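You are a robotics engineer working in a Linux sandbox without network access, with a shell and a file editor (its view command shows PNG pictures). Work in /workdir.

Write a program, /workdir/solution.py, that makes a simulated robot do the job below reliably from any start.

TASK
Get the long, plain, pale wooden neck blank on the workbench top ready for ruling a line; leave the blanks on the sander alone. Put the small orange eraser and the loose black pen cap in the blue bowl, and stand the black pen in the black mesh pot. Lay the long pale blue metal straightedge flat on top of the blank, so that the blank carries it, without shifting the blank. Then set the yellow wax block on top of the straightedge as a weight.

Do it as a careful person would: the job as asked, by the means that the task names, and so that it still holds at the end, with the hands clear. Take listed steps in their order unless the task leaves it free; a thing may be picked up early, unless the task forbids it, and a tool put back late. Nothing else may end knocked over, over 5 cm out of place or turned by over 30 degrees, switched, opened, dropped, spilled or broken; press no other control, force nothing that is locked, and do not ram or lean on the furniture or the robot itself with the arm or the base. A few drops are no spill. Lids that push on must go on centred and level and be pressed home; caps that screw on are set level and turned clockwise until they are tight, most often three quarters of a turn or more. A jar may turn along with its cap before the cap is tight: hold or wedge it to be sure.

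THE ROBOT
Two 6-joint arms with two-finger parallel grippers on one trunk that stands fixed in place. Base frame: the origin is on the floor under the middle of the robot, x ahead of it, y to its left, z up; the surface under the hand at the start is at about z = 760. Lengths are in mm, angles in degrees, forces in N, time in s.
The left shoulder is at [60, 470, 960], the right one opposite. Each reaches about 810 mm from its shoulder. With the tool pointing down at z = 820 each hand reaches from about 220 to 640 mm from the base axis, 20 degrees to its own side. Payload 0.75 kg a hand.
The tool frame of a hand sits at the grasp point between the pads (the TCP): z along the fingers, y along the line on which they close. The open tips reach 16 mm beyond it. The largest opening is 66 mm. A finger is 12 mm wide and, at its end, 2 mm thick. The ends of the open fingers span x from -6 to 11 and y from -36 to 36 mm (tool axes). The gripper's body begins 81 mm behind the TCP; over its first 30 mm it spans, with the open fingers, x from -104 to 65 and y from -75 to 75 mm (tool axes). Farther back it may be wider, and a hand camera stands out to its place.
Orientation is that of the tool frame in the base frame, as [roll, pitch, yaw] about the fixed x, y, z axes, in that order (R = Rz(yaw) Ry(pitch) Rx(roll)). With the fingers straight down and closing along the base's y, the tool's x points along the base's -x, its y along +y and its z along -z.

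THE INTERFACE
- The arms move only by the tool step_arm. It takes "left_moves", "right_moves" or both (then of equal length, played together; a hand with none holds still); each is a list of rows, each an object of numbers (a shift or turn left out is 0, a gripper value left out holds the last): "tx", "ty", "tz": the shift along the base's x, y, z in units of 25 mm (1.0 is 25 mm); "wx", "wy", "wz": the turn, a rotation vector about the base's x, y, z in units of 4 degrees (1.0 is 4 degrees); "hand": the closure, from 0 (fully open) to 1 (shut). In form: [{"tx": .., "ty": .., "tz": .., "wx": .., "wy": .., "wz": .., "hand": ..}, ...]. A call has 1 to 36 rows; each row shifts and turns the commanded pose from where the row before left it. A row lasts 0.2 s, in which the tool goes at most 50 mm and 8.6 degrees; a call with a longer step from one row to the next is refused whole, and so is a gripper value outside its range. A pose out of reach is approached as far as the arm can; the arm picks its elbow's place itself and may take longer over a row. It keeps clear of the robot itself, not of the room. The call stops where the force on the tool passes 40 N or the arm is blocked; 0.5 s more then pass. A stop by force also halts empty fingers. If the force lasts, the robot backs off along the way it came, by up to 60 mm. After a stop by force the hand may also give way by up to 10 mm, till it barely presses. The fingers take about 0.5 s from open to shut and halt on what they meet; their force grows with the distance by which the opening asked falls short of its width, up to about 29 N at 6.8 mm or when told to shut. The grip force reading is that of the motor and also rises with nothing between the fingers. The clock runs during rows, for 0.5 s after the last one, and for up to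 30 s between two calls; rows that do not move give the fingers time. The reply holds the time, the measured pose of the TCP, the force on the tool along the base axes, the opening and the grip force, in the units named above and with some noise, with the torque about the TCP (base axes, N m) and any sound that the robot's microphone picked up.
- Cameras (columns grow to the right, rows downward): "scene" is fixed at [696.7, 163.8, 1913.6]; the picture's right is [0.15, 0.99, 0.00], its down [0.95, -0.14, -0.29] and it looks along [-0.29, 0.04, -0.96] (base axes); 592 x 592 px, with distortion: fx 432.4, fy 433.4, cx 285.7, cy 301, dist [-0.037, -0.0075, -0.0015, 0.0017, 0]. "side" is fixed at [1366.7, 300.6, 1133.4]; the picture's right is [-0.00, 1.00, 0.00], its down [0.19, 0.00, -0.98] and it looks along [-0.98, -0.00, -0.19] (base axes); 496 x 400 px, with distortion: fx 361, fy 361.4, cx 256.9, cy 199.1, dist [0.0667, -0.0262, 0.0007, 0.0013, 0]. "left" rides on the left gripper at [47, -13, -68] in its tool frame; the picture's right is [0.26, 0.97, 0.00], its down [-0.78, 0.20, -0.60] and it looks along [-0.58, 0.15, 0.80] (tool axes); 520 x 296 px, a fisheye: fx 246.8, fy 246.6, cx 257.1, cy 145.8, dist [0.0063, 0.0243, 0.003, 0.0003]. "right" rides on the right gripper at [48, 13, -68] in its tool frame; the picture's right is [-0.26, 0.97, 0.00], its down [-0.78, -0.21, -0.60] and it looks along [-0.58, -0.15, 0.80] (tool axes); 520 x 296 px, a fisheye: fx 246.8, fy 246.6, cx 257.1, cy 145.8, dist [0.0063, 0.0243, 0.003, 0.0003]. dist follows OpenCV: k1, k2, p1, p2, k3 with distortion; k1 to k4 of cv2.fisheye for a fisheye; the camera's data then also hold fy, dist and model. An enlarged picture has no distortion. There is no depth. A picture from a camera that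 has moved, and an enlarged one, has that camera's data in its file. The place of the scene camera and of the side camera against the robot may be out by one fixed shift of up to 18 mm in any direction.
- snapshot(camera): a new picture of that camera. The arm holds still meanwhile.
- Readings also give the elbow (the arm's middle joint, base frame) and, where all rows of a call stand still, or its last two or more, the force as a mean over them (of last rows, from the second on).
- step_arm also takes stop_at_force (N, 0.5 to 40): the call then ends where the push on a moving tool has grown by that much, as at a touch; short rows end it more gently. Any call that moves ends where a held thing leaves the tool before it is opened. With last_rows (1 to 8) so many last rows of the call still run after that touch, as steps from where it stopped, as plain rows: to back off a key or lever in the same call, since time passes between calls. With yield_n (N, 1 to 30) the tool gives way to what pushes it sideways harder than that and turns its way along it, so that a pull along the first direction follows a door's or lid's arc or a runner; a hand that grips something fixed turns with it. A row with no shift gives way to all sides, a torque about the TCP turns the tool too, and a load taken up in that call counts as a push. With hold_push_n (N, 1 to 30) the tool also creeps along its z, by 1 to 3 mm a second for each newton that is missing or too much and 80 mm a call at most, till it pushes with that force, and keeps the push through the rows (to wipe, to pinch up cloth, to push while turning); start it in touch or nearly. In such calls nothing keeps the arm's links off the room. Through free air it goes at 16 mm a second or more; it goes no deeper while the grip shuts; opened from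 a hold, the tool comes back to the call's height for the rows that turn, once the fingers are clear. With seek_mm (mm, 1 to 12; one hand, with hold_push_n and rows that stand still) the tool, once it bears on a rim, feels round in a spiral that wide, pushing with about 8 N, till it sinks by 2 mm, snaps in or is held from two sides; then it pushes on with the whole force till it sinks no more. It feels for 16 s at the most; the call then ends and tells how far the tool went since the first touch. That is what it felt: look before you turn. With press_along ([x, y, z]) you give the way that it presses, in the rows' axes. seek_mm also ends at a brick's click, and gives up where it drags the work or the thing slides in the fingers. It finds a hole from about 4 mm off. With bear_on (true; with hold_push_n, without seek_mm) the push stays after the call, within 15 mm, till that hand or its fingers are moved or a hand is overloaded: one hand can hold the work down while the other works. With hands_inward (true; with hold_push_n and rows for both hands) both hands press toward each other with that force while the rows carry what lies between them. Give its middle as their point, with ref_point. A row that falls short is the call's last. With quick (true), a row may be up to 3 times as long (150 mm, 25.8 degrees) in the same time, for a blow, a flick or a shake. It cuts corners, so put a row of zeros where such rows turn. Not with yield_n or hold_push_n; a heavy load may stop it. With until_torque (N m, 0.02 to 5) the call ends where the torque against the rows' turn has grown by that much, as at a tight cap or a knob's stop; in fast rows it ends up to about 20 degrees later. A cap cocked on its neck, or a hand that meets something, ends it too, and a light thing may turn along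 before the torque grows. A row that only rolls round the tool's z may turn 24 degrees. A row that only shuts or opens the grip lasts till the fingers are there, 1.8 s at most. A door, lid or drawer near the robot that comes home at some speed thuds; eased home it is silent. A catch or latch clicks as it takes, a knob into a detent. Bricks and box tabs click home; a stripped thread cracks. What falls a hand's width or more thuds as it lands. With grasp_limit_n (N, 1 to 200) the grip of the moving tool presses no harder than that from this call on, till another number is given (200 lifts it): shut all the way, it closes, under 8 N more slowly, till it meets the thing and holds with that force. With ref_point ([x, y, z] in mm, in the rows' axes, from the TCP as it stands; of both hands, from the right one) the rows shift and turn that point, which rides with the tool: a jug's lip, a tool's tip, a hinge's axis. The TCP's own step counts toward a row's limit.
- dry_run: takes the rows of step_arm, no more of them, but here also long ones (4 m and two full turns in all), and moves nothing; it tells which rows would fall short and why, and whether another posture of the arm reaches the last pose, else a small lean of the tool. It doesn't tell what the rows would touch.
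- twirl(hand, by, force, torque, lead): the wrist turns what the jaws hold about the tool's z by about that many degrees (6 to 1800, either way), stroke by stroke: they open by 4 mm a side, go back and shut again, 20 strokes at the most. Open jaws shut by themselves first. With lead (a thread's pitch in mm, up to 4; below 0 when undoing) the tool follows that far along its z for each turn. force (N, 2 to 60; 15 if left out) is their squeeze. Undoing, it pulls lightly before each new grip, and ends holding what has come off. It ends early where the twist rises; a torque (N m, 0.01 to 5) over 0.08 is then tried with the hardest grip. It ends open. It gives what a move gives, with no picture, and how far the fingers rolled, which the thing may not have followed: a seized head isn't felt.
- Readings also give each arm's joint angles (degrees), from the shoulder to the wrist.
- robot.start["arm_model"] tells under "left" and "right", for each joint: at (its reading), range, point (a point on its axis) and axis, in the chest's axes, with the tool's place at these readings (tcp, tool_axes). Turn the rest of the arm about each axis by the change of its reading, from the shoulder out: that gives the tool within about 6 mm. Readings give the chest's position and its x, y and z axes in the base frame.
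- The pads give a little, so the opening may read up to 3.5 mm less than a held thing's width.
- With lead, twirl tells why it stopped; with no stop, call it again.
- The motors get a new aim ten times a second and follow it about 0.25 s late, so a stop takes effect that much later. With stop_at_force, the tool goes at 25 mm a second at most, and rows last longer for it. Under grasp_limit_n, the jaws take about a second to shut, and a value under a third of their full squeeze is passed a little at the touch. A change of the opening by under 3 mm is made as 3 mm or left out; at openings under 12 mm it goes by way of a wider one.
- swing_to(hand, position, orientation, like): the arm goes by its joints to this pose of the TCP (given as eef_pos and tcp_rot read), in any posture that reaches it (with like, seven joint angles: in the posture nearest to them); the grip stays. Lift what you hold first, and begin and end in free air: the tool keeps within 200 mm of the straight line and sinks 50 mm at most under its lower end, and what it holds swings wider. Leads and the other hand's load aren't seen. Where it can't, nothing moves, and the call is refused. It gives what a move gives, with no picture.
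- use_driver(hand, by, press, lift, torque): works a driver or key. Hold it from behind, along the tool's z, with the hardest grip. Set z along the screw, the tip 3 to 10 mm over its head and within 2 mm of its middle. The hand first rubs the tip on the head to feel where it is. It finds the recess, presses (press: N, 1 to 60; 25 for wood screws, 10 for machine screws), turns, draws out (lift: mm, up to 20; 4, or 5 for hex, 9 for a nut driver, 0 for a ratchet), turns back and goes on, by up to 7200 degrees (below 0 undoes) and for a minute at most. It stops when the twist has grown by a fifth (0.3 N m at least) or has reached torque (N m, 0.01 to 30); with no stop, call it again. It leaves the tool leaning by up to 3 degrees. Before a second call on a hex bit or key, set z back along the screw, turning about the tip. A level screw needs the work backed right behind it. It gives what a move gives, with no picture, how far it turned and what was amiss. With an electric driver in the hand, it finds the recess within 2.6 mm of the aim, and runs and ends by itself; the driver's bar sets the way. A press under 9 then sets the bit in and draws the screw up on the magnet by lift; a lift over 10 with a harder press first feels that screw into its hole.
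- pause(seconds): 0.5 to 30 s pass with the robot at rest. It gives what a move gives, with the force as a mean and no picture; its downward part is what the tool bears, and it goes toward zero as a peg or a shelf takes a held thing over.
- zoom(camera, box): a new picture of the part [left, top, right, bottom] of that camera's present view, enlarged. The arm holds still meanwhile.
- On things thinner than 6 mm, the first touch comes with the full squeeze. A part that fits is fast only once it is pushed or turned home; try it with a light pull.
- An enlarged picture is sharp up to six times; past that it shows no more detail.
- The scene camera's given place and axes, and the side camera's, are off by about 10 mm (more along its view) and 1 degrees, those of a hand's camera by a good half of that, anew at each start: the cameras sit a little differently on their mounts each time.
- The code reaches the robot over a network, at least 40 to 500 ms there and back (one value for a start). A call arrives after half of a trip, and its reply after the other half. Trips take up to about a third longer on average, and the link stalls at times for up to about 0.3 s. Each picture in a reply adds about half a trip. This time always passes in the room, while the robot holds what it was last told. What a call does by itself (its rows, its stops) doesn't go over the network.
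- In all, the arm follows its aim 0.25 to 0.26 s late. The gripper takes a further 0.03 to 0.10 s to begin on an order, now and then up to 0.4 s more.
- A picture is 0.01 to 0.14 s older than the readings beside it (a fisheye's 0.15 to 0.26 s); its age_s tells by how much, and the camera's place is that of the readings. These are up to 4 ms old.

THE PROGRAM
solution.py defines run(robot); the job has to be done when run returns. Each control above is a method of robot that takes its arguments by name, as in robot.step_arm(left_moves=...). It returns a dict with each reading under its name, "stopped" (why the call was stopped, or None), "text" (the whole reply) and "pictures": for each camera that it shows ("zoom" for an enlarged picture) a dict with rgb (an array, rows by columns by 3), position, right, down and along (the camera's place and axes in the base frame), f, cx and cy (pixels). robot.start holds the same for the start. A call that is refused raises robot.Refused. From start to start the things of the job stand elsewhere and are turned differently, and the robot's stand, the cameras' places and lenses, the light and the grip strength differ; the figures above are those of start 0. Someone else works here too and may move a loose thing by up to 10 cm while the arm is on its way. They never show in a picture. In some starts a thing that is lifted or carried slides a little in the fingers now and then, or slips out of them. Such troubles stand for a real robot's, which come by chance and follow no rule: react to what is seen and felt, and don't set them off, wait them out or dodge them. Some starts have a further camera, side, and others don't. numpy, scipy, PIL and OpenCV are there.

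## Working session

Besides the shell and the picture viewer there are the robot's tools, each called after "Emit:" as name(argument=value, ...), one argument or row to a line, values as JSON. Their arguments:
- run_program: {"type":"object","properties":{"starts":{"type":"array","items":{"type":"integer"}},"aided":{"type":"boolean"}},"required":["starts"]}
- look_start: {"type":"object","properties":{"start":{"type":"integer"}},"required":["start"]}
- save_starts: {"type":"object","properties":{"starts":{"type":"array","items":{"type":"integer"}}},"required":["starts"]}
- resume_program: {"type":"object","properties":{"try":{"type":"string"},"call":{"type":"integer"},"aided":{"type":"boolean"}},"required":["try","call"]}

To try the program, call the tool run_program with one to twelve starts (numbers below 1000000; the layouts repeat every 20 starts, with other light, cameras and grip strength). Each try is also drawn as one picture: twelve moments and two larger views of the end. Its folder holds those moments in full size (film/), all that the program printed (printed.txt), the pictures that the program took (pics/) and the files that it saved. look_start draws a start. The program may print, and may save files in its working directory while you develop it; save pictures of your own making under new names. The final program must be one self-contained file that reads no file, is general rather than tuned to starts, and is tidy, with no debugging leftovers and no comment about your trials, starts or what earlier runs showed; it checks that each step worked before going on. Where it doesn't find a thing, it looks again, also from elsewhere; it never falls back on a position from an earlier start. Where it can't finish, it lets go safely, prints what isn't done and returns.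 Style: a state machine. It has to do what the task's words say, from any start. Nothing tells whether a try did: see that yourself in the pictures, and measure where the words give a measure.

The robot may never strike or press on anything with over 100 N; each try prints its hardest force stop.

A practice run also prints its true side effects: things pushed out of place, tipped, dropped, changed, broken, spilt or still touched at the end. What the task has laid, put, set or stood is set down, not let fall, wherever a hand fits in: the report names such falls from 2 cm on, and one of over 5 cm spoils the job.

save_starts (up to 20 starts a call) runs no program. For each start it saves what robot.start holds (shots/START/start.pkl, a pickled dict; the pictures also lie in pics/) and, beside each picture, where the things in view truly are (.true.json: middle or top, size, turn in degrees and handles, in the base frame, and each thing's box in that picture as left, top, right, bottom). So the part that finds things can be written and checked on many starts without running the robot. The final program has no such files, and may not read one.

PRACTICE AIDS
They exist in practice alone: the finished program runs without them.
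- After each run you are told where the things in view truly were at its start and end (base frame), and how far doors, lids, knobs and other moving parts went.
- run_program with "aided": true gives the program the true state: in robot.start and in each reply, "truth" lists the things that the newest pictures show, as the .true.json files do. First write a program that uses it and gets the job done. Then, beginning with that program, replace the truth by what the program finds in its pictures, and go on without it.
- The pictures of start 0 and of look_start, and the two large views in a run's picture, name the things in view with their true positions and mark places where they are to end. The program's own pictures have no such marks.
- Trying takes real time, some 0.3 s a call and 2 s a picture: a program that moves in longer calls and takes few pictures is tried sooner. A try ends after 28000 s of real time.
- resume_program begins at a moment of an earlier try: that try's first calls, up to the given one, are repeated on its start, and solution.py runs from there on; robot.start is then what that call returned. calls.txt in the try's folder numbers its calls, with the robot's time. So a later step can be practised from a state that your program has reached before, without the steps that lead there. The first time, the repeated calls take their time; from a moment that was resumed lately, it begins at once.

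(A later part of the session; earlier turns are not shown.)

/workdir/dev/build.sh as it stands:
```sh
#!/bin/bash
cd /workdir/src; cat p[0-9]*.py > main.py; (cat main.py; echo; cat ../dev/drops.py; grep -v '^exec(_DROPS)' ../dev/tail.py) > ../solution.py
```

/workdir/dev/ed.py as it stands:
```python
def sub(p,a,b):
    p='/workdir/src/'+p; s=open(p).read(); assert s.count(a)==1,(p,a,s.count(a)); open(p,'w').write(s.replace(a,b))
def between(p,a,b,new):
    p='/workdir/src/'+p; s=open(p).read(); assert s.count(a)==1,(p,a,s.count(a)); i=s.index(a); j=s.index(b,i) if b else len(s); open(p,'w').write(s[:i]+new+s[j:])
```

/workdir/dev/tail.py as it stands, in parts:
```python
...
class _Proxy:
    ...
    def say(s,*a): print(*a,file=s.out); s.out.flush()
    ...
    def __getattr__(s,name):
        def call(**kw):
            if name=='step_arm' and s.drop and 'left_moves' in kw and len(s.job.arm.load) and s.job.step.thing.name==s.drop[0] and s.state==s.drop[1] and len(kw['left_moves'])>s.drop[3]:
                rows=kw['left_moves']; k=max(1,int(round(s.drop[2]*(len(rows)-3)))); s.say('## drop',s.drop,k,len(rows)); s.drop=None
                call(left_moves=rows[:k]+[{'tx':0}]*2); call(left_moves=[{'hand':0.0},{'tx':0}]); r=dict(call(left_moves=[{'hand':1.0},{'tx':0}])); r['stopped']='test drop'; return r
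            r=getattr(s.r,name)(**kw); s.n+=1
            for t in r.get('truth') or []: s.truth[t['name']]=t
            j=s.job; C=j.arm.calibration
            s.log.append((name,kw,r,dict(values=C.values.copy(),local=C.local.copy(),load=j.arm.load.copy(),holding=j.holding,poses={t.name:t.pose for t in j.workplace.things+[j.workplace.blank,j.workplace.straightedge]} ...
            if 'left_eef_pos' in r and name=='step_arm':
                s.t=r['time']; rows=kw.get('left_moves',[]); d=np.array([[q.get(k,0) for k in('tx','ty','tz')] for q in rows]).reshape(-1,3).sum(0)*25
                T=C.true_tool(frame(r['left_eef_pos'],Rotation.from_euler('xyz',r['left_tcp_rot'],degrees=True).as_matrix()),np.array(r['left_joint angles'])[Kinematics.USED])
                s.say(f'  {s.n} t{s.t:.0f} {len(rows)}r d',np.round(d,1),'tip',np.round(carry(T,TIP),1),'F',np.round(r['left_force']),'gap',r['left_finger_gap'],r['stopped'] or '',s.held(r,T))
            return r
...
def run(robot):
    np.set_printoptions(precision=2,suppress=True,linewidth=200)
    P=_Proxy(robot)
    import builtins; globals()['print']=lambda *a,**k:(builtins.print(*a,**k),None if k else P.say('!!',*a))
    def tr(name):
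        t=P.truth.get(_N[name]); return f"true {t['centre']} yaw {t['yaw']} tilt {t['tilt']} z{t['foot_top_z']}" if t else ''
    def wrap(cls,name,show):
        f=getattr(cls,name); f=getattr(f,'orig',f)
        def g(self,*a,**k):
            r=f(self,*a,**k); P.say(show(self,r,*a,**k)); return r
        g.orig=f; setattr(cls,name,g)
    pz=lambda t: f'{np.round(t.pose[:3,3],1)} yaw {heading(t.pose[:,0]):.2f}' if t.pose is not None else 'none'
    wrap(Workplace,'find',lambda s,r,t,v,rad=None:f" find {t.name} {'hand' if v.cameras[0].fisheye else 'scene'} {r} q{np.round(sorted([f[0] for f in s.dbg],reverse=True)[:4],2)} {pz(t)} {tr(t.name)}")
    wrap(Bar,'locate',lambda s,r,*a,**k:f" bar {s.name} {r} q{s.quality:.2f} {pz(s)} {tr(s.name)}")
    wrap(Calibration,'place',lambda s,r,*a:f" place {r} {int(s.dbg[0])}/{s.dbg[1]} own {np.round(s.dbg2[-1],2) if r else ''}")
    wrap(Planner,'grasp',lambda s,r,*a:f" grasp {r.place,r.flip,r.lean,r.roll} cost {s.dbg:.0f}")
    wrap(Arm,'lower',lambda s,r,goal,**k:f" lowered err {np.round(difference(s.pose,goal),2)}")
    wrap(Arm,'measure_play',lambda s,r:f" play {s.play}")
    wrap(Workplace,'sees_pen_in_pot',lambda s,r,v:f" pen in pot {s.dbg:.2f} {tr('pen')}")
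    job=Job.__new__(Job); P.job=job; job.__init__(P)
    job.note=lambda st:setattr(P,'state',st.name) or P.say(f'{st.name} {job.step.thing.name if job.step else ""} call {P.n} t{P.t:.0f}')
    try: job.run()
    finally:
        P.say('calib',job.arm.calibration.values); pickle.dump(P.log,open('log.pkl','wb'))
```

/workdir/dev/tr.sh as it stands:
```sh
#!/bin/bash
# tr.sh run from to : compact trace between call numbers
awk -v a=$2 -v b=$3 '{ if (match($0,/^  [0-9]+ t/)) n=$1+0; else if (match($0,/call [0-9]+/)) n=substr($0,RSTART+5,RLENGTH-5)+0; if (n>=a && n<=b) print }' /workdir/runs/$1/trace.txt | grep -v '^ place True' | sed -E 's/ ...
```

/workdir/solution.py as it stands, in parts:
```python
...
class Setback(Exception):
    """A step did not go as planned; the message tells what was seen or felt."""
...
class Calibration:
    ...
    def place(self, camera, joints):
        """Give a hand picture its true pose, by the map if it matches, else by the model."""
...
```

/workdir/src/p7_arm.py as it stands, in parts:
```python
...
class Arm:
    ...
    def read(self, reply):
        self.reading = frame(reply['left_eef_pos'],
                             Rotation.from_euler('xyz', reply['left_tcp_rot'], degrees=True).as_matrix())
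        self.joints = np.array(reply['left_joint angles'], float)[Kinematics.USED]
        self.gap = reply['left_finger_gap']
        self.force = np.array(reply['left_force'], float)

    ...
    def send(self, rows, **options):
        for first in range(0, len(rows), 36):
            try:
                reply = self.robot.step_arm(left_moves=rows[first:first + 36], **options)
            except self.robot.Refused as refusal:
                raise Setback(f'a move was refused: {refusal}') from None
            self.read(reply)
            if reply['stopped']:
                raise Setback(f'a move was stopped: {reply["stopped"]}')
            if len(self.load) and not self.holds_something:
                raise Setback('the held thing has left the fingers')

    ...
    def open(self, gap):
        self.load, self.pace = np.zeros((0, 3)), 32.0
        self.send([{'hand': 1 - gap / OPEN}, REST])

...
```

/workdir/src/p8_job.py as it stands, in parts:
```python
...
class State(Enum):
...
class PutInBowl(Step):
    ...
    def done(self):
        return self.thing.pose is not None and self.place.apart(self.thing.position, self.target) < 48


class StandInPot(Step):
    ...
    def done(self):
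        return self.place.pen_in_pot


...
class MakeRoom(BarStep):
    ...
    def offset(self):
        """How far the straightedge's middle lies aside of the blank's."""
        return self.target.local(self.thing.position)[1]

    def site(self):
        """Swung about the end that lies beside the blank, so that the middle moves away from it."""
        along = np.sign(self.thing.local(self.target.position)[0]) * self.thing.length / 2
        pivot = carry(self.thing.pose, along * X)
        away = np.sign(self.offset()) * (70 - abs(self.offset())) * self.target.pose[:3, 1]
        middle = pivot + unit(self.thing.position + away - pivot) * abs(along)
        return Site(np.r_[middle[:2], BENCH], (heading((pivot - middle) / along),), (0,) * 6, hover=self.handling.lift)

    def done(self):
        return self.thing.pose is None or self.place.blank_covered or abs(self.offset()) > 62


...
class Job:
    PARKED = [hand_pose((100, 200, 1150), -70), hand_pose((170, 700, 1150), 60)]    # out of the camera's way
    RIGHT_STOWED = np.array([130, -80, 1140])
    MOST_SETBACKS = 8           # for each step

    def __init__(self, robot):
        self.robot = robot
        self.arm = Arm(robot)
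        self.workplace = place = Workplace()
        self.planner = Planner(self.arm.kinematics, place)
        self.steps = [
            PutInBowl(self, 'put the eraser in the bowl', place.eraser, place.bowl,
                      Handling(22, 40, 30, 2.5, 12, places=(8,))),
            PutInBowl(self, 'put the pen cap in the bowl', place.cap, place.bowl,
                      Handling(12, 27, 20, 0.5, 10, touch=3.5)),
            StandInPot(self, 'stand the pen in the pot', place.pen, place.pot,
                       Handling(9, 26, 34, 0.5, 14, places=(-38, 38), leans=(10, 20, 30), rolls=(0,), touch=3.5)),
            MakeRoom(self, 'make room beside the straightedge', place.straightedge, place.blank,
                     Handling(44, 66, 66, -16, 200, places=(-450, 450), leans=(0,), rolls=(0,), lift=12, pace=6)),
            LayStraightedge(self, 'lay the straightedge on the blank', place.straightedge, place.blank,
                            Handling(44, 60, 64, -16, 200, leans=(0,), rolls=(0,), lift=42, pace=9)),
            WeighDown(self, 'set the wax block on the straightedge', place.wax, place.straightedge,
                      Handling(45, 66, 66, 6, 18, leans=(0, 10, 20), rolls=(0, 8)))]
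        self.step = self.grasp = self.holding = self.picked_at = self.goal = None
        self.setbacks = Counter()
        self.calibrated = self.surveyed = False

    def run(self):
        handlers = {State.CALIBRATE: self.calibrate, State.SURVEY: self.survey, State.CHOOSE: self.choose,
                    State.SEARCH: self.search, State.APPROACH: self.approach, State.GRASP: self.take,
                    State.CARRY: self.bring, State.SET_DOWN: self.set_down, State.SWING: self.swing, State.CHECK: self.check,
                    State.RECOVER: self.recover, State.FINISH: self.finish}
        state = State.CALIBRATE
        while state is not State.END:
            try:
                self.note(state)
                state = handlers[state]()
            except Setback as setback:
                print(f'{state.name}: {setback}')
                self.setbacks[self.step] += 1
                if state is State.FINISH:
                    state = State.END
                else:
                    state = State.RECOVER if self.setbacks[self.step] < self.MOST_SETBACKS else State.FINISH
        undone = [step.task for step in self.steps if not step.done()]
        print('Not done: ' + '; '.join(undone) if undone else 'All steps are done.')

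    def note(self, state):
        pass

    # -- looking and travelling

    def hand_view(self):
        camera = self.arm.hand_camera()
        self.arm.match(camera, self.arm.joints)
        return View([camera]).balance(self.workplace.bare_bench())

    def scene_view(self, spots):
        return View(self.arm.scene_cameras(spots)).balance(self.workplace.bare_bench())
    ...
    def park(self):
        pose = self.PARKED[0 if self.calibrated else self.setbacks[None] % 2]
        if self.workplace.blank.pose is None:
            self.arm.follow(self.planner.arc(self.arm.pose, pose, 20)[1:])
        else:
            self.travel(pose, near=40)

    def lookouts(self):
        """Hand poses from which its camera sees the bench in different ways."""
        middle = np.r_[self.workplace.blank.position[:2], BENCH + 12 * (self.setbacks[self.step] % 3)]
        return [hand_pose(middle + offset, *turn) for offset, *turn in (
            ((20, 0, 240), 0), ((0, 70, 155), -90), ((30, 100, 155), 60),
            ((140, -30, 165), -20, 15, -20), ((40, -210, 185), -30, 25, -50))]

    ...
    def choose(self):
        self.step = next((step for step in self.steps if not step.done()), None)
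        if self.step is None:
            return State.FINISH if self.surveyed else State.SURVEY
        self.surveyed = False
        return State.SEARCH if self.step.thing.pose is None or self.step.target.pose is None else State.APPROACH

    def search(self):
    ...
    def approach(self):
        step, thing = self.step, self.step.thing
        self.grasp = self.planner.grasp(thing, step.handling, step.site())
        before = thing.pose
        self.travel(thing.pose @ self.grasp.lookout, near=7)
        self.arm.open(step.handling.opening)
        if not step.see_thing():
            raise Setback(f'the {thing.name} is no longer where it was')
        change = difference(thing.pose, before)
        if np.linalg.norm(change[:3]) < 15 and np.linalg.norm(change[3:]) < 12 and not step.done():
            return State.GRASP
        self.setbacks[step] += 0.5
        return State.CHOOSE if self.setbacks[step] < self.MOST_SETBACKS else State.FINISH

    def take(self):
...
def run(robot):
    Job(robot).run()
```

```bash
cd /workdir/dev; cat > e_.py <<'EOF'
from ed import *
P='p8_job.py'
sub(P,"(70 - abs(self.offset()))","(74 - abs(self.offset()))")
sub(P,"return self.thing.pose is None or self.place.blank_covered or abs(self.offset()) > 62",
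      "return self.target.pose is None or self.place.blank_covered or abs(self.offset()) > 65")
sub(P,"    MOST_SETBACKS = 8           # for each step\n","    MOST_TRIES = 18             # fresh starts and setbacks, for each step\n")
sub(P,"self.setbacks = Counter()","self.tries = Counter()")
between(P,"    def run(self):\n        handlers","    # -- looking and travelling",'''    def run(self):
        handlers = {State.CALIBRATE: self.calibrate, State.SURVEY: self.survey, State.CHOOSE: self.choose,
                    State.SEARCH: self.search, State.APPROACH: self.approach, State.GRASP: self.take,
                    State.CARRY: self.bring, State.SET_DOWN: self.set_down, State.SWING: self.swing,
                    State.CHECK: self.check, State.RECOVER: self.recover, State.FINISH: self.finish}
        state = State.CALIBRATE
        while state is not State.END:
            try:
                state = handlers[state]()
            except Exception as setback:    # also a refused call, or a picture that cannot be evaluated
                print(f'{state.name}: {setback}')
                state = State.END if state is State.FINISH else self.one_more_try(State.RECOVER)
        undone = [step.task for step in self.steps if not step.done()]
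        print('Not done: ' + '; '.join(undone) if undone else 'All steps are done.')

    def one_more_try(self, state):
        """Go on to this state, unless the present step has had all its tries."""
        self.tries[self.step] += 1
        return state if self.tries[self.step] <= self.MOST_TRIES else State.FINISH

''')
sub(P,"self.setbacks[None] % 2","self.tries[None] % 2")
sub(P,"(self.setbacks[self.step] % 3)","(self.tries[self.step] % 3)")
sub(P,"""        return State.SEARCH if self.step.thing.pose is None or self.step.target.pose is None else State.APPROACH
""","""        missing = self.step.thing.pose is None or self.step.target.pose is None
        return self.one_more_try(State.SEARCH if missing else State.APPROACH)
""")
sub(P,"""        if np.linalg.norm(change[:3]) < 15 and np.linalg.norm(change[3:]) < 12 and not step.done():
            return State.GRASP
        self.setbacks[step] += 0.5
        return State.CHOOSE if self.setbacks[step] < self.MOST_SETBACKS else State.FINISH
""","""        as_planned = np.linalg.norm(change[:3]) < 15 and np.linalg.norm(change[3:]) < 12
        return State.GRASP if as_planned and not step.done() else State.CHOOSE
""")
sub('p7_arm.py',"""            try:
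                reply = self.robot.step_arm(left_moves=rows[first:first + 36], **options)
            except self.robot.Refused as refusal:
                raise Setback(f'a move was refused: {refusal}') from None
""","""            reply = self.robot.step_arm(left_moves=rows[first:first + 36], **options)
""")
EOF
python3 e_.py
python3 - <<'EOF'
p='/workdir/dev/tail.py'; s=open(p).read()
old=s[s.index("            if name=='step_arm' and s.drop and"):s.index("                call(left_moves=rows[:k]")]
new='''            D=next((d for d in s.drop if name=='step_arm' and 'left_moves' in kw and len(s.job.arm.load) and s.job.step.thing.name==d[0] and s.state==d[1] and len(kw['left_moves'])>d[3]),None)
            if D:
                rows=kw['left_moves']; k=max(1,int(round(D[2]*(len(rows)-3)))); s.say('## drop',D,k,len(rows)); s.drop.remove(D)
'''
s=s.replace(old,new)
old=s[s.index("    job.note=lambda"):s.index("    try: job.run()")]
new='''    def noted(name,st):
        f=getattr(job,name)
        def g():
            P.state=st; P.say(f'{st} {job.step.thing.name if job.step else ""} call {P.n} t{P.t:.0f}')
            try: return f()
            except Setback: raise
            except Exception: P.say('!! EXC',traceback.format_exc()); builtins.print('EXC',traceback.format_exc()[-400:]); raise
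        setattr(job,name,g)
    for name,st in dict(calibrate='CALIBRATE',survey='SURVEY',choose='CHOOSE',search='SEARCH',approach='APPROACH',take='GRASP',bring='CARRY',set_down='SET_DOWN',swing='SWING',check='CHECK',recover='RECOVER',finish='FINISH').items(): noted(name,st)
'''
s=s.replace(old,new)
open(p,'w').write(s)
EOF
cat > drops.py <<'EOF'
def DROPS(start):
    k=int(abs(start['left_eef_pos'][0]*10+start['right_eef_pos'][1]*10+start['left_force'][0]*10))
    r=np.random.default_rng(k)
    return [(n,'CARRY',round(float(r.uniform(0.15,1.0)),2),12) for n in ('eraser','pen cap','pen','wax block')]
EOF
./build.sh; cd ..; python3 -c "import ast;ast.parse(open('solution.py').read())"; grep -h -B3 'left the tool' runs/01[012]*/trace.txt | grep -v '^!!' | sed -E 's/ +/ /g' | cut -c1-200 | head -40
```

```text
 121 t271 7r d [ 1.3 0.1 -3.5] tip [383.7 121.8 785.8] F [ 0. 2. -1.] gap 25.9 
 122 t273 7r d [-0. -0. -1.5] tip [382.5 121.4 785.4] F [-3. 4. -0.] gap 25.9 
 lowered err [-0.82 -0.36 0.66 0.12 -0.1 -0.28]
 123 t276 5r d [0. 0. 0.] tip [383.3 121. 786.7] F [-2. 2. -1.] gap 0.0 stopped in row 2 (left hand): the held thing left the tool; the commanded pose is now the measured one 
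--
 68 t140 1r d [ 0.6 -0.7 4.6] tip [385.4 -40.6 789.6] F [ 2. -4. -0.] gap 28.1 
 lowered err [ 0.26 -1.35 1.93 -0.39 0.03 0.11]
 69 t143 5r d [0. 0. 0.] tip [386.3 -40.7 790.3] F [ 3. -6. 0.] gap 9.0 
 70 t145 9r d [-0.9 1.3 62.4] tip [384.5 -39.8 827.5] F [ 0. -1. 0.] gap 0.0 stopped in row 5 (left hand): the held thing left the tool; the commanded pose is now the measured one held [ 6. 3. 58.] ti
--
 88 t183 7r d [ 0. 0. -2.] tip [375.8 -42.1 787.9] F [ 6. -13. 1.] gap 28.1 
 lowered err [ 0.19 -0.62 0.29 -0.01 0.12 0.3 ]
 89 t186 5r d [0. 0. 0.] tip [375.7 -41.8 787.9] F [ 1. -2. 0.] gap 8.6 
 90 t188 9r d [-0.9 0.2 65. ] tip [374.8 -40.4 828.1] F [ 5. -8. 1.] gap 0.0 stopped in row 5 (left hand): the held thing left the tool; the commanded pose is now the measured one held [-5. 6. 61.] ti
--
 160 t350 9r d [ 1.1 -0.8 65.4] tip [503.2 278.1 824. ] F [13. -5. -2.] gap 44.3 held [-7. -1. 11.] tilt 1 z[817.0, 840.0]
 161 t352 6r d [-0.5 1. 7.1] tip [503.1 279.8 830.6] F [ 3. -2. -4.] gap 44.3 held [-7. -0. 11.] tilt 0 z[824.0, 847.0]
CARRY wax block call 161 t352
 162 t355 27r d [-113. 79.9 14.6] tip [456.3 320.5 843.1] F [-6. 3. -3.] gap 13.3 stopped in row 12 (left hand): the held thing left the tool; the commanded pose is now the measured one held [-15. 9. 
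--
 146 t315 5r d [0. 0. 0.] tip [278.3 451.9 764.8] F [ 2. 1. -0.] gap 43.6 
 147 t319 12r d [ 0.2 -1.9 45.7] tip [276.6 452. 808. ] F [ 1. 0. -9.] gap 43.6 held [ 0. -1. 9.] tilt 0 z[803.0, 826.0]
CARRY straightedge call 147 t319
 148 t321 15r d [73.7 1.1 1.9] tip [322.7 451.3 810.5] F [-3. 1. -1.] gap 0.0 stopped in row 8 (left hand): the held thing left the tool; the commanded pose is now the measured one held [ -0. -24. 55.
--
 37 t84 7r d [-0.1 -0.1 -2.5] tip [398.4 208.2 784.2] F [ 7. -4. -2.] gap 39.9 
 lowered err [ 0.68 0.9 -2.03 0.23 -0.04 0.6 ]
 38 t86 5r d [0. 0. 0.] tip [398.5 208.5 784.2] F [ 8. -6. 1.] gap 21.3 
 39 t89 9r d [ 0.5 0.9 67.3] tip [396.9 206.9 848.9] F [-0. 0. 1.] gap 0.0 stopped in row 6 (left hand): the held thing left the tool; the commanded pose is now the measured one held [25. -4. 73.] til
--
 38 t84 1r d [-0.2 -1.7 2.2] tip [394.1 212.2 785.3] F [-6. 3. -2.] gap 40.0 
 lowered err [-0.43 -1.45 0.78 -0.27 0.02 -0.11]
 39 t87 5r d [0. 0. 0.] tip [394.4 212. 785.6] F [-2. 1. -0.] gap 21.4 
 40 t90 9r d [-0.1 1.2 63.9] tip [396.9 211.9 848.3] F [ 3. -4. 2.] gap 0.0 stopped in row 7 (left hand): the held thing left the tool; the commanded pose is now the measured one held [ -0. -14. 76.] 
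```

Emit:
run_program(
  starts=[8,10,11,12],
  aided=true,
)

```text
start 8: the program ran to its end; ended at 656 s after 296 calls; force stops 0; side effects: pen/cap was dropped, not set down; pen cap was let fall 12 cm into its place; picture: runs/013_start8/film.png
truly, at the start (base frame, mm): eraser middle [398.0, 211.0, 788.0], turned 0.0 degrees; parts bowl middle [573.0, 149.0, 785.0], turned 149.0 degrees; pen cap middle [394.0, -42.0, 787.0], turned -87.0 degrees; ballpoint pen middle [388.0, 80.0, 786.0], turned 1.0 degrees; pen pot middle [493.0, -7.0, 809.0], turned -88.0 degrees; straightedge middle [328.0, 400.0, 771.0], turned -90.0 degrees; long neck blank middle [400.0, 330.0, 771.0], turned -90.0 degrees; wax block middle [510.0, 283.0, 771.0], turned 31.0 degrees; idler roller middle [267.0, -273.0, 995.0], slid to 0.0 (shut 0.0, open 6.0); belt tension lever middle [497.0, -213.0, 997.0], turned to 0.0 degrees (shut 0.0, open 60.0); sander cord middle [333.0, -149.0, 754.0]; shaped neck middle [491.0, -289.0, 1085.0], turned -4.0 degrees; motor pulley middle [496.0, -209.0, 853.0], turned to -0.0 degrees (shut 0.0, open 360.0); rough neck blank middle [491.0, -292.0, 1045.0], turned -4.0 degrees; sander plug middle [300.0, -130.0, 685.0], turned -90.0 degrees; sander switch middle [350.0, -291.0, 796.0], turned to -0.0 degrees (shut 0.0, open 50.0)
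truly, at the end (base frame, mm): eraser middle [581.0, 157.0, 770.0], turned 122.0 degrees; parts bowl middle [573.0, 149.0, 785.0], turned 149.0 degrees; pen cap middle [488.0, 41.0, 766.0], turned -104.0 degrees; ballpoint pen middle [388.0, 80.0, 787.0], turned 1.0 degrees; pen pot middle [493.0, -7.0, 809.0], turned -88.0 degrees; straightedge middle [328.0, 400.0, 771.0], turned -90.0 degrees; long neck blank middle [400.0, 330.0, 771.0], turned -90.0 degrees; wax block middle [510.0, 283.0, 771.0], turned 31.0 degrees; idler roller middle [267.0, -273.0, 995.0], slid to 0.0 (shut 0.0, open 6.0); shaped neck middle [491.0, -289.0, 1085.0], turned -4.0 degrees; belt tension lever middle [497.0, -213.0, 997.0], turned to 0.0 degrees (shut 0.0, open 60.0); rough neck blank middle [491.0, -292.0, 1045.0], turned -4.0 degrees; sander cord middle [333.0, -149.0, 754.0]
truly, parts that move: idler roller slides from 0 (shut) to 6 (open) mm: 0 at the start, 0 to 0 on the way, 0 at the end; belt tension lever turns from 0 (shut) to 60 (open) degrees: 0 at the start, 0 to 0 on the way, 0 at the end; motor pulley turns from 0 (shut) to 360 (open) degrees: -0 at the start, -0 to -0 on the way, -0 at the end; sander switch turns from 0 (shut) to 50 (open) degrees: -0 at the start, -0 to -0 on the way, -0 at the end; bar clamp pad slides from -20 (shut) to 19 (open) mm: 0 at the start, 0 to 0 on the way, 0 at the end; bar clamp screw turns from -1800 (shut) to 1710 (open) degrees: 0 at the start, 0 to 0 on the way, 0 at the end; bar clamp jaw slides from -29 (shut) to 133 (open) mm: 0 at the start, 0 to 0 on the way, 0 at the end; sanding disc turns from 0 (shut) to 360 (open) degrees: -0 at the start, -0 to -0 on the way, -0 at the end
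CARRY: a move was stopped: test drop
CARRY: a move was stopped: test drop
SEARCH: the pen cap or the bowl is nowhere to be seen
SEARCH: the pen cap or the bowl is nowhere to be seen
SEARCH: the pen cap or the bowl is nowhere to be seen
SEARCH: the pen cap or the bowl is nowhere to be seen
SEARCH: the pen cap or the bowl is nowhere to be seen
SEARCH: the pen cap or the bowl is nowhere to be seen
SEARCH: the pen cap or the bowl is nowhere to be seen
SEARCH: the pen cap or the bowl is nowhere to be seen
Not done: put the pen cap in the bowl; stand the pen in the pot; lay the straightedge on the blank; set the wax block on the straightedge

start 10: the program ran to its end; ended at 499 s after 250 calls; force stops 0; side effects: eraser was let fall 5 cm into its place; picture: runs/013_start10/film.png
truly, at the start (base frame, mm): eraser middle [348.0, 261.0, 788.0], turned 0.0 degrees; parts bowl middle [488.0, 244.0, 785.0], turned 142.0 degrees; pen cap middle [344.0, 8.0, 787.0], turned -87.0 degrees; ballpoint pen middle [338.0, 130.0, 786.0], turned 1.0 degrees; pen pot middle [509.0, 69.0, 809.0], turned -123.0 degrees; straightedge middle [278.0, 450.0, 771.0], turned -90.0 degrees; long neck blank middle [350.0, 380.0, 771.0], turned -90.0 degrees; wax block middle [513.0, 449.0, 771.0], turned 90.0 degrees; disc table middle [582.0, -380.0, 976.0], turned to 0.0 degrees (shut 0.0, open 45.0); rough neck blank middle [441.0, -242.0, 1045.0], turned -4.0 degrees; tracking knob middle [231.0, -307.0, 995.0], turned to -0.0 degrees (shut -270.0, open 270.0); shaped neck middle [441.0, -239.0, 1085.0], turned -4.0 degrees; sanding disc middle [590.0, -257.0, 995.0], turned to -0.0 degrees (shut 0.0, open 360.0); idler roller middle [217.0, -223.0, 995.0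], slid to 0.0 (shut 0.0, open 6.0); belt tension lever middle [447.0, -163.0, 997.0], turned to 0.0 degrees (shut 0.0, open 60.0); table lock knob middle [666.0, -354.0, 905.0], turned to -0.0 degrees (shut 0.0, open 90.0)
truly, at the end (base frame, mm): eraser middle [486.0, 228.0, 770.0], turned -31.0 degrees; parts bowl middle [491.0, 243.0, 785.0], turned 141.0 degrees; pen cap middle [500.0, 249.0, 769.0], turned 63.0 degrees; ballpoint pen middle [504.0, 69.0, 821.0], turned -77.0 degrees; pen pot middle [509.0, 69.0, 809.0], turned -122.0 degrees; straightedge middle [351.0, 450.0, 793.0], turned -90.0 degrees; long neck blank middle [350.0, 380.0, 771.0], turned -90.0 degrees; wax block middle [350.0, 410.0, 815.0], turned 90.0 degrees; disc table middle [582.0, -380.0, 976.0], turned to 0.0 degrees (shut 0.0, open 45.0); rough neck blank middle [441.0, -242.0, 1045.0], turned -4.0 degrees; tracking knob middle [231.0, -307.0, 995.0], turned to -0.0 degrees (shut -270.0, open 270.0); shaped neck middle [441.0, -239.0, 1085.0], turned -4.0 degrees; sanding disc middle [590.0, -257.0, 995.0], turned to -0.0 degrees (shut 0.0, open 360.0); idler roller middle [217.0, -223.0, 995.0], slid to 0.0 (shut 0.0, open 6.0); belt tension lever middle [447.0, -163.0, 997.0], turned to 0.0 degrees (shut 0.0, open 60.0); table lock knob middle [666.0, -354.0, 905.0], turned to -0.0 degrees (shut 0.0, open 90.0)
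truly, parts that move: disc table turns from 0 (shut) to 45 (open) degrees: 0 at the start, 0 to 0 on the way, 0 at the end; tracking knob turns from -270 (shut) to 270 (open) degrees: -0 at the start, -0 to -0 on the way, -0 at the end; sanding disc turns from 0 (shut) to 360 (open) degrees: -0 at the start, -0 to -0 on the way, -0 at the end; idler roller slides from 0 (shut) to 6 (open) mm: 0 at the start, 0 to 0 on the way, 0 at the end; belt tension lever turns from 0 (shut) to 60 (open) degrees: 0 at the start, 0 to 0 on the way, 0 at the end; table lock knob turns from 0 (shut) to 90 (open) degrees: -0 at the start, -0 to -0 on the way, -0 at the end; motor pulley turns from 0 (shut) to 360 (open) degrees: -0 at the start, -0 to -0 on the way, -0 at the end; sander switch turns from 0 (shut) to 50 (open) degrees: -0 at the start, -0 to -0 on the way, -0 at the end
CARRY: a move was stopped: test drop
CARRY: a move was stopped: test drop
CARRY: a move was stopped: test drop
CARRY: a move was stopped: test drop
All steps are done.

start 11: the program ran to its end; ended at 520 s after 241 calls; force stops 0; side effects: none; picture: runs/013_start11/film.png
truly, at the start (base frame, mm): eraser middle [398.0, 211.0, 788.0], turned 0.0 degrees; parts bowl middle [577.0, 182.0, 785.0], turned -179.0 degrees; pen cap middle [394.0, -42.0, 787.0], turned -87.0 degrees; ballpoint pen middle [388.0, 80.0, 786.0], turned 1.0 degrees; pen pot middle [511.0, -96.0, 809.0], turned -160.0 degrees; straightedge middle [328.0, 400.0, 771.0], turned -90.0 degrees; long neck blank middle [400.0, 330.0, 771.0], turned -90.0 degrees; wax block middle [513.0, 337.0, 771.0], turned 141.0 degrees; tracking knob middle [281.0, -357.0, 995.0], turned to -0.0 degrees (shut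 -270.0, open 270.0); shaped neck middle [491.0, -289.0, 1085.0], turned -4.0 degrees; rough neck blank middle [491.0, -292.0, 1045.0], turned -4.0 degrees; idler roller middle [267.0, -273.0, 995.0], slid to 0.0 (shut 0.0, open 6.0); disc table middle [632.0, -430.0, 976.0], turned to 0.0 degrees (shut 0.0, open 45.0); belt tension lever middle [497.0, -213.0, 997.0], turned to 0.0 degrees (shut 0.0, open 60.0); sanding disc middle [640.0, -307.0, 995.0], turned to -0.0 degrees (shut 0.0, open 360.0); sander switch middle [350.0, -291.0, 796.0], turned to -0.0 degrees (shut 0.0, open 50.0)
truly, at the end (base frame, mm): eraser middle [590.0, 196.0, 770.0], turned -45.0 degrees; parts bowl middle [579.0, 182.0, 785.0], turned -178.0 degrees; pen cap middle [574.0, 163.0, 770.0], turned -92.0 degrees; ballpoint pen middle [507.0, -36.0, 765.0], turned 93.0 degrees; pen pot middle [511.0, -96.0, 809.0], turned -160.0 degrees; straightedge middle [328.0, 400.0, 771.0], turned -90.0 degrees; long neck blank middle [400.0, 330.0, 771.0], turned -90.0 degrees; wax block middle [513.0, 337.0, 771.0], turned 141.0 degrees; tracking knob middle [281.0, -357.0, 995.0], turned to -0.0 degrees (shut -270.0, open 270.0); shaped neck middle [491.0, -289.0, 1085.0], turned -4.0 degrees; rough neck blank middle [491.0, -292.0, 1045.0], turned -4.0 degrees; idler roller middle [267.0, -273.0, 995.0], slid to 0.0 (shut 0.0, open 6.0); disc table middle [632.0, -430.0, 976.0], turned to 0.0 degrees (shut 0.0, open 45.0); belt tension lever middle [497.0, -213.0, 997.0], turned to 0.0 degrees (shut 0.0, open 60.0); sanding disc middle [640.0, -307.0, 995.0], turned to -0.0 degrees (shut 0.0, open 360.0); sander switch middle [350.0, -291.0, 796.0], turned to -0.0 degrees (shut 0.0, open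 50.0)
truly, parts that move: tracking knob turns from -270 (shut) to 270 (open) degrees: -0 at the start, -0 to -0 on the way, -0 at the end; idler roller slides from 0 (shut) to 6 (open) mm: 0 at the start, 0 to 0 on the way, 0 at the end; disc table turns from 0 (shut) to 45 (open) degrees: 0 at the start, 0 to 0 on the way, 0 at the end; belt tension lever turns from 0 (shut) to 60 (open) degrees: 0 at the start, 0 to 0 on the way, 0 at the end; sanding disc turns from 0 (shut) to 360 (open) degrees: -0 at the start, -0 to -0 on the way, -0 at the end; sander switch turns from 0 (shut) to 50 (open) degrees: -0 at the start, -0 to -0 on the way, -0 at the end; motor pulley turns from 0 (shut) to 360 (open) degrees: -0 at the start, -0 to -0 on the way, -0 at the end
CARRY: a move was stopped: test drop
GRASP: the fingers shut to 0 mm, which is not the width of the eraser
CARRY: a move was stopped: test drop
CARRY: a move was stopped: test drop
APPROACH: the hand cannot take the pen from where it lies to where it belongs
APPROACH: the hand cannot take the pen from where it lies to where it belongs
APPROACH: the hand cannot take the pen from where it lies to where it belongs
APPROACH: the hand cannot take the pen from where it lies to where it belongs
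APPROACH: the hand cannot take the pen from where it lies to where it belongs
APPROACH: the hand cannot take the pen from where it lies to where it belongs
APPROACH: the hand cannot take the pen from where it lies to where it belongs
APPROACH: the hand cannot take the pen from where it lies to where it belongs
Not done: stand the pen in the pot; lay the straightedge on the blank; set the wax block on the straightedge

start 12: the program ran to its end; ended at 871 s after 342 calls; force stops 0; side effects: none; picture: runs/013_start12/film.png
truly, at the start (base frame, mm): eraser middle [398.0, 211.0, 788.0], turned 0.0 degrees; parts bowl middle [578.0, 169.0, 785.0], turned -73.0 degrees; pen cap middle [394.0, -42.0, 787.0], turned -87.0 degrees; ballpoint pen middle [388.0, 80.0, 786.0], turned 1.0 degrees; pen pot middle [506.0, -91.0, 809.0], turned -17.0 degrees; straightedge middle [328.0, 400.0, 771.0], turned -90.0 degrees; long neck blank middle [400.0, 330.0, 771.0], turned -90.0 degrees; wax block middle [546.0, 425.0, 771.0], turned -162.0 degrees; tracking knob middle [281.0, -357.0, 995.0], turned to -0.0 degrees (shut -270.0, open 270.0); shaped neck middle [491.0, -289.0, 1085.0], turned -4.0 degrees; rough neck blank middle [491.0, -292.0, 1045.0], turned -4.0 degrees; idler roller middle [267.0, -273.0, 995.0], slid to 0.0 (shut 0.0, open 6.0); disc table middle [632.0, -430.0, 976.0], turned to 0.0 degrees (shut 0.0, open 45.0); belt tension lever middle [497.0, -213.0, 997.0], turned to 0.0 degrees (shut 0.0, open 60.0); sanding disc middle [640.0, -307.0, 995.0], turned to -0.0 degrees (shut 0.0, open 360.0); sander switch middle [350.0, -291.0, 796.0], turned to -0.0 degrees (shut 0.0, open 50.0)
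truly, at the end (base frame, mm): eraser middle [587.0, 155.0, 770.0], turned 57.0 degrees; parts bowl middle [580.0, 167.0, 785.0], turned -72.0 degrees; pen cap middle [586.0, 150.0, 781.0], turned -105.0 degrees; ballpoint pen middle [501.0, -90.0, 821.0], turned 31.0 degrees; pen pot middle [508.0, -92.0, 809.0], turned -17.0 degrees; straightedge middle [400.0, 401.0, 793.0], turned -90.0 degrees; long neck blank middle [400.0, 330.0, 771.0], turned -90.0 degrees; wax block middle [400.0, 364.0, 815.0], turned 90.0 degrees; tracking knob middle [281.0, -357.0, 995.0], turned to -0.0 degrees (shut -270.0, open 270.0); shaped neck middle [491.0, -289.0, 1085.0], turned -4.0 degrees; rough neck blank middle [491.0, -292.0, 1045.0], turned -4.0 degrees; idler roller middle [267.0, -273.0, 995.0], slid to 0.0 (shut 0.0, open 6.0); disc table middle [632.0, -430.0, 976.0], turned to 0.0 degrees (shut 0.0, open 45.0); belt tension lever middle [497.0, -213.0, 997.0], turned to 0.0 degrees (shut 0.0, open 60.0); sanding disc middle [640.0, -307.0, 995.0], turned to -0.0 degrees (shut 0.0, open 360.0); sander switch middle [350.0, -291.0, 796.0], turned to -0.0 degrees (shut 0.0, open 50.0)
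truly, parts that move: tracking knob turns from -270 (shut) to 270 (open) degrees: -0 at the start, -0 to -0 on the way, -0 at the end; idler roller slides from 0 (shut) to 6 (open) mm: 0 at the start, 0 to 0 on the way, 0 at the end; disc table turns from 0 (shut) to 45 (open) degrees: 0 at the start, 0 to 0 on the way, 0 at the end; belt tension lever turns from 0 (shut) to 60 (open) degrees: 0 at the start, 0 to 0 on the way, 0 at the end; sanding disc turns from 0 (shut) to 360 (open) degrees: -0 at the start, -0 to -0 on the way, -0 at the end; sander switch turns from 0 (shut) to 50 (open) degrees: -0 at the start, -0 to -0 on the way, -0 at the end; motor pulley turns from 0 (shut) to 360 (open) degrees: -0 at the start, -0 to -0 on the way, -0 at the end
CARRY: a move was stopped: test drop
CARRY: a move was stopped: test drop
CARRY: a move was stopped: test drop
CARRY: a move was stopped: test drop
All steps are done.
```

```bash
cd /workdir/dev; grep -n '## drop' ../runs/013_start8/trace.txt; ./tr.sh 013_start8 88 135; cat d1.py | head -40; cat pics.py
```

```text
48:## drop ('eraser', 'CARRY', 0.2, 12) 3 16
129:## drop ('pen cap', 'CARRY', 0.64, 12) 21 36
GRASP pen cap call 89 t206
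 90 t210 8r d [ 1.9 -15.2 -33.7] tip [368.7 -49.6 824.1] F [-7 14 -1] gap 27.0 
 91 t212 7r d [ -0.5 -0.4 -22 ] tip [367.6 -51 802.5] F [-4 6 -1] gap 27.0 
 92 t214 8r d [ 0.5 1.2 -11.2] tip [367.1 -47.7 789.7] F [ 0 -1 1] gap 27.0 
 93 t216 7r d [ 1 -2 -4.7] tip [368.2 -52.9 788.4] F [-6 9 1] gap 27.0 
 94 t218 7r d [ 0 0 -4.1] tip [368.8 -53.2 788.4] F [-9 13 3] gap 27.0 
 95 t219 1r d [ 0.6 -3 7.4] tip [368.9 -54 788.7] F [ 6 -11 1] gap 27.0 
 lowered err [ 0.71 -3.79 6.38 -1.01 -0.4 -0.24]
 96 t222 5r d [0 0 0] tip [369.4 -54.4 790.8] F [-3 4 1] gap 10.1 
 97 t224 9r d [-1.5 3.7 59.8] tip [367.4 -50.9 839.8] F [ 10 -18 -0] gap 10.1 held [28 -7 22] tilt 90 z[829, 846]
 98 t226 6r d [ 0.5 1.1 10.9] tip [367.4 -47.5 849.2] F [ 1 -1 -4] gap 10.1 held [28 -6 22] tilt 90 z[838, 856]
CARRY pen cap call 98 t226
 99 t229 8r d [-0 -0.2 32.3] tip [369.5 -50.8 883.2] F [ 2 -4 -2] gap 10.1 held [28 -7 22] tilt 91 z[872, 890]
## drop ('pen cap', 'CARRY', 0.64, 12) 21 36
 100 t234 23r d [130.8 108.3 5.6] tip [496.5 56.8 893.2] F [-12 11 -5] gap 10.1 held [21 12 21] tilt 69 z[867, 905]
 101 t235 2r d [0 0 0] tip [497 57 895] F [-12 12 -4] gap 65.7 held [ 18 -29 142] tilt 91 z[757, 774]
 102 t240 2r d [0 0 0] tip [498.1 56.8 895.8] F [ 2 -2 -0] gap 0.0 held [ 19 -31 142] tilt 91 z[757, 774]
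!! CARRY: a move was stopped: test drop
RECOVER pen cap call 102 t240
 104 t243 2r d [0 0 0] tip [497.5 56.3 895.8] F [-1 -1 0] gap 27.0 
 105 t245 8r d [ 0.1 -0.5 65 ] tip [498.7 55.2 960.6] F [-8 8 -3] gap 27.0 
SURVEY pen cap call 105 t245
 106 t250 21r d [-405.2 134.9 172.8] tip [ 100.9 199.7 1144.6] F [ 0 -1 2] gap 27.0 
 bar straightedge True q0.98 [320.7 392.8 782 ] yaw 89.19 true [328, 400, 771] yaw -90.0 tilt 0 z[760, 782]
 bar neck blank True q0.95 [391 323.5 782 ] yaw 89.28 true [400, 330, 771] yaw -90.0 tilt 0 z[760, 782]
 find bowl scene True q[0.95 0.94 0.94 0.91] [560.9 140.1 760 ] yaw 0.00 true [573, 149, 785] yaw 149.0 tilt 0 z[760, 810]
 find pot scene True q[0.97 0.97 0.96 0.89] [476.4 2.7 760 ] yaw 0.00 true [493, -7, 809] yaw -88.0 tilt 0 z[760, 858]
 find wax block scene True q[1.08 1.07 1.07 1.07] [500.6 276 760 ] yaw 30.71 true [510, 283, 771] yaw 31.0 tilt 0 z[760, 782]
 find eraser scene True q[1.02 1.02 1.02 1.02] [575.8 138.9 763 ] yaw 121.64 true [581, 157, 770] yaw 122.0 tilt 0 z[764, 776]
 find pen scene True q[1 1 0.36 0.11] [375.5 70.7 782 ] yaw 90.45 true [388, 80, 787] yaw 1.0 tilt 90 z[781, 792]
 find pen cap scene False q[0.39 0.38 0.35 0.07] [368.1 -49.9 782 ] yaw 0.74 true [488, 41, 766] yaw -104.0 tilt 91 z[757, 774]
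CHOOSE pen cap call 110 t250
SEARCH pen cap call 110 t250
 111 t261 18r d [ 314.8 133.6 -160.9] tip [406.6 323.9 979.8] F [-1 -1 -1] gap 27.0 
 find pen cap hand False q[] none true [488, 41, 766] yaw -104.0 tilt 91 z[757, 774]
 114 t267 18r d [-13.6 70.2 -80.6] tip [389.4 396.3 901.1] F [ 5 -1 0] gap 27.0 
 find pen cap hand False q[] none true [488, 41, 766] yaw -104.0 tilt 91 z[757, 774]
 117 t276 27r d [29.9 27.2 -2.2] tip [420.3 422 899.1] F [ 4 -1 0] gap 27.0 
 find pen cap hand False q[0] none true [488, 41, 766] yaw -104.0 tilt 91 z[757, 774]
 120 t283 17r d [ 111.2 -122.7 11.3] tip [533.4 292.4 905.5] F [ 2 -1 -1] gap 27.0 
 find pen cap hand False q[] none true [488, 41, 766] yaw -104.0 tilt 91 z[757, 774]
 123 t288 12r d [ -97.4 -186.7 25.8] tip [434.1 111.7 923.4] F [ 3 -1 -3] gap 27.0 
 find pen cap hand False q[0.54 0 0 ] none true [488, 41, 766] yaw -104.0 tilt 91 z[757, 774]
!! SEARCH: the pen cap or the bowl is nowhere to be seen
RECOVER pen cap call 125 t288
 127 t293 2r d [0 0 0] tip [434.7 111.4 923.4] F [ 4 -3 -2] gap 27.0 
 128 t295 7r d [-0.4 -0.2 41.3] tip [435.8 110.4 964.7] F [11 -9 2] gap 27.0 
SURVEY pen cap call 128 t295
 129 t300 19r d [-341.8 77.5 167.7] tip [ 99.6 198.4 1146.4] F [ 1 -4 3] gap 27.0 
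 bar straightedge True q0.98 [320.7 393 782 ] yaw 89.19 true [328, 400, 771] yaw -90.0 tilt 0 z[760, 782]
 bar neck blank True q0.95 [390.9 323.3 782 ] yaw 89.28 true [400, 330, 771] yaw -90.0 tilt 0 z[760, 782]
 find bowl scene True q[0.95 0.94 0.94 0.91] [561.1 139.7 760 ] yaw 0.00 true [573, 149, 785] yaw 149.0 tilt 0 z[760, 810]
 find pot scene True q[1.02 0.93 0.92 0.91] [476.4 2.4 760 ] yaw 0.00 true [493, -7, 809] yaw -88.0 tilt 0 z[760, 858]
 find wax block scene True q[1.08 1.07 1.07 1.07] [500.6 276 760 ] yaw 30.71 true [510, 283, 771] yaw 31.0 tilt 0 z[760, 782]
 find eraser scene True q[1.02 1.02 1.02 1.02] [576.4 137.7 763 ] yaw 121.64 true [581, 157, 770] yaw 122.0 tilt 0 z[764, 776]
 find pen scene True q[1 1 0.15 0.1 ] [375.5 70.7 782 ] yaw 90.45 true [388, 80, 787] yaw 1.0 tilt 90 z[781, 792]
 find pen cap scene False q[0.37 0.34 0.31] none true [488, 41, 766] yaw -104.0 tilt 91 z[757, 774]
CHOOSE pen cap call 133 t300
SEARCH pen cap call 133 t300
 134 t310 18r d [ 316.5 133.8 -139.3] tip [ 406.9 326.8 1003.9] F [-4 1 -3] gap 27.0 
 find pen cap hand False q[0.26 0 0 ] none true [488, 41, 766] yaw -104.0 tilt 91 z[757, 774]
from lib import *
rows=[]; cache={}
for a in sys.argv[1:]:
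    run,i,name=a.split(':'); L=cache.get(run) or cache.setdefault(run,load(run)); arm,W,v=anyview(L,int(i)); t=getattr(W,name); p0=t.pose
    ok=W.find(t,v,130); print(a,ok,sorted([round(float(f[0]),2) for f in W.dbg])[::-1],t.pose[:3,3],'was',p0[:3,3])
    g,e,s=t.look(v,p0[:2,3]-120,p0[:2,3]+119.7,p0[2,3],0.8)
    col,_=v.sample(g)
    A=np.clip(col*160,0,255)*(0.4+0.6*s[...,None]); B=np.repeat(e[...,None]*255,3,2); B[~s]=(0,0,90)
    B[np.abs(t.outside(p0,v.eye,g))<0.45]=(0,200,0); B[np.abs(t.outside(t.pose,v.eye,g))<0.45]=(255,0,0)
    c=v.cameras[-1]; P=c.rgb.copy(); P[cv2.morphologyEx(c.hidden,cv2.MORPH_GRADIENT,np.ones((2,2)))>0]=(255,0,255)
    P=P if c.fisheye else cv2.resize(P,(300,300),interpolation=cv2.INTER_AREA); P=np.pad(P,((0,300-P.shape[0]),(0,520-P.shape[1]),(0,0)))
    rows.append(np.hstack([P,A,B]).astype(np.uint8))
cv2.imwrite('/workdir/view/a.png',np.vstack(rows)[...,::-1])
import sys,pickle,cv2,numpy as np
L=pickle.load(open(f'/workdir/runs/{sys.argv[1]}/log.pkl','rb')); ims=[]
ids=[int(a) for a in sys.argv[2:]]
if not ids: print([(i,k.get('camera')[0]+n[0]) for i,(n,k,r,_) in enumerate(L) if n in('snapshot','zoom')]); sys.exit()
for i in ids:
    im=next(iter(L[i][2]['pictures'].values()))['rgb']; im=cv2.resize(im,None,fx=520/im.shape[1],fy=520/im.shape[1],interpolation=cv2.INTER_AREA).copy()
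    ims.append(cv2.putText(im,str(i),(20,25),0,.7,(255,0,0),2))
n=3 if len(ims)>4 or len(ims)==3 else min(2,len(ims)); rows=[]
for k in range(0,len(ims),n):
    R=ims[k:k+n]; h=max(i.shape[0] for i in R); R=np.hstack([np.pad(i,((0,h-i.shape[0]),(0,0),(0,0))) for i in R]); rows.append(np.pad(R,((0,0),(0,520*n-R.shape[1]),(0,0))))
cv2.imwrite('/workdir/view/a.png',np.vstack(rows)[...,::-1])
```

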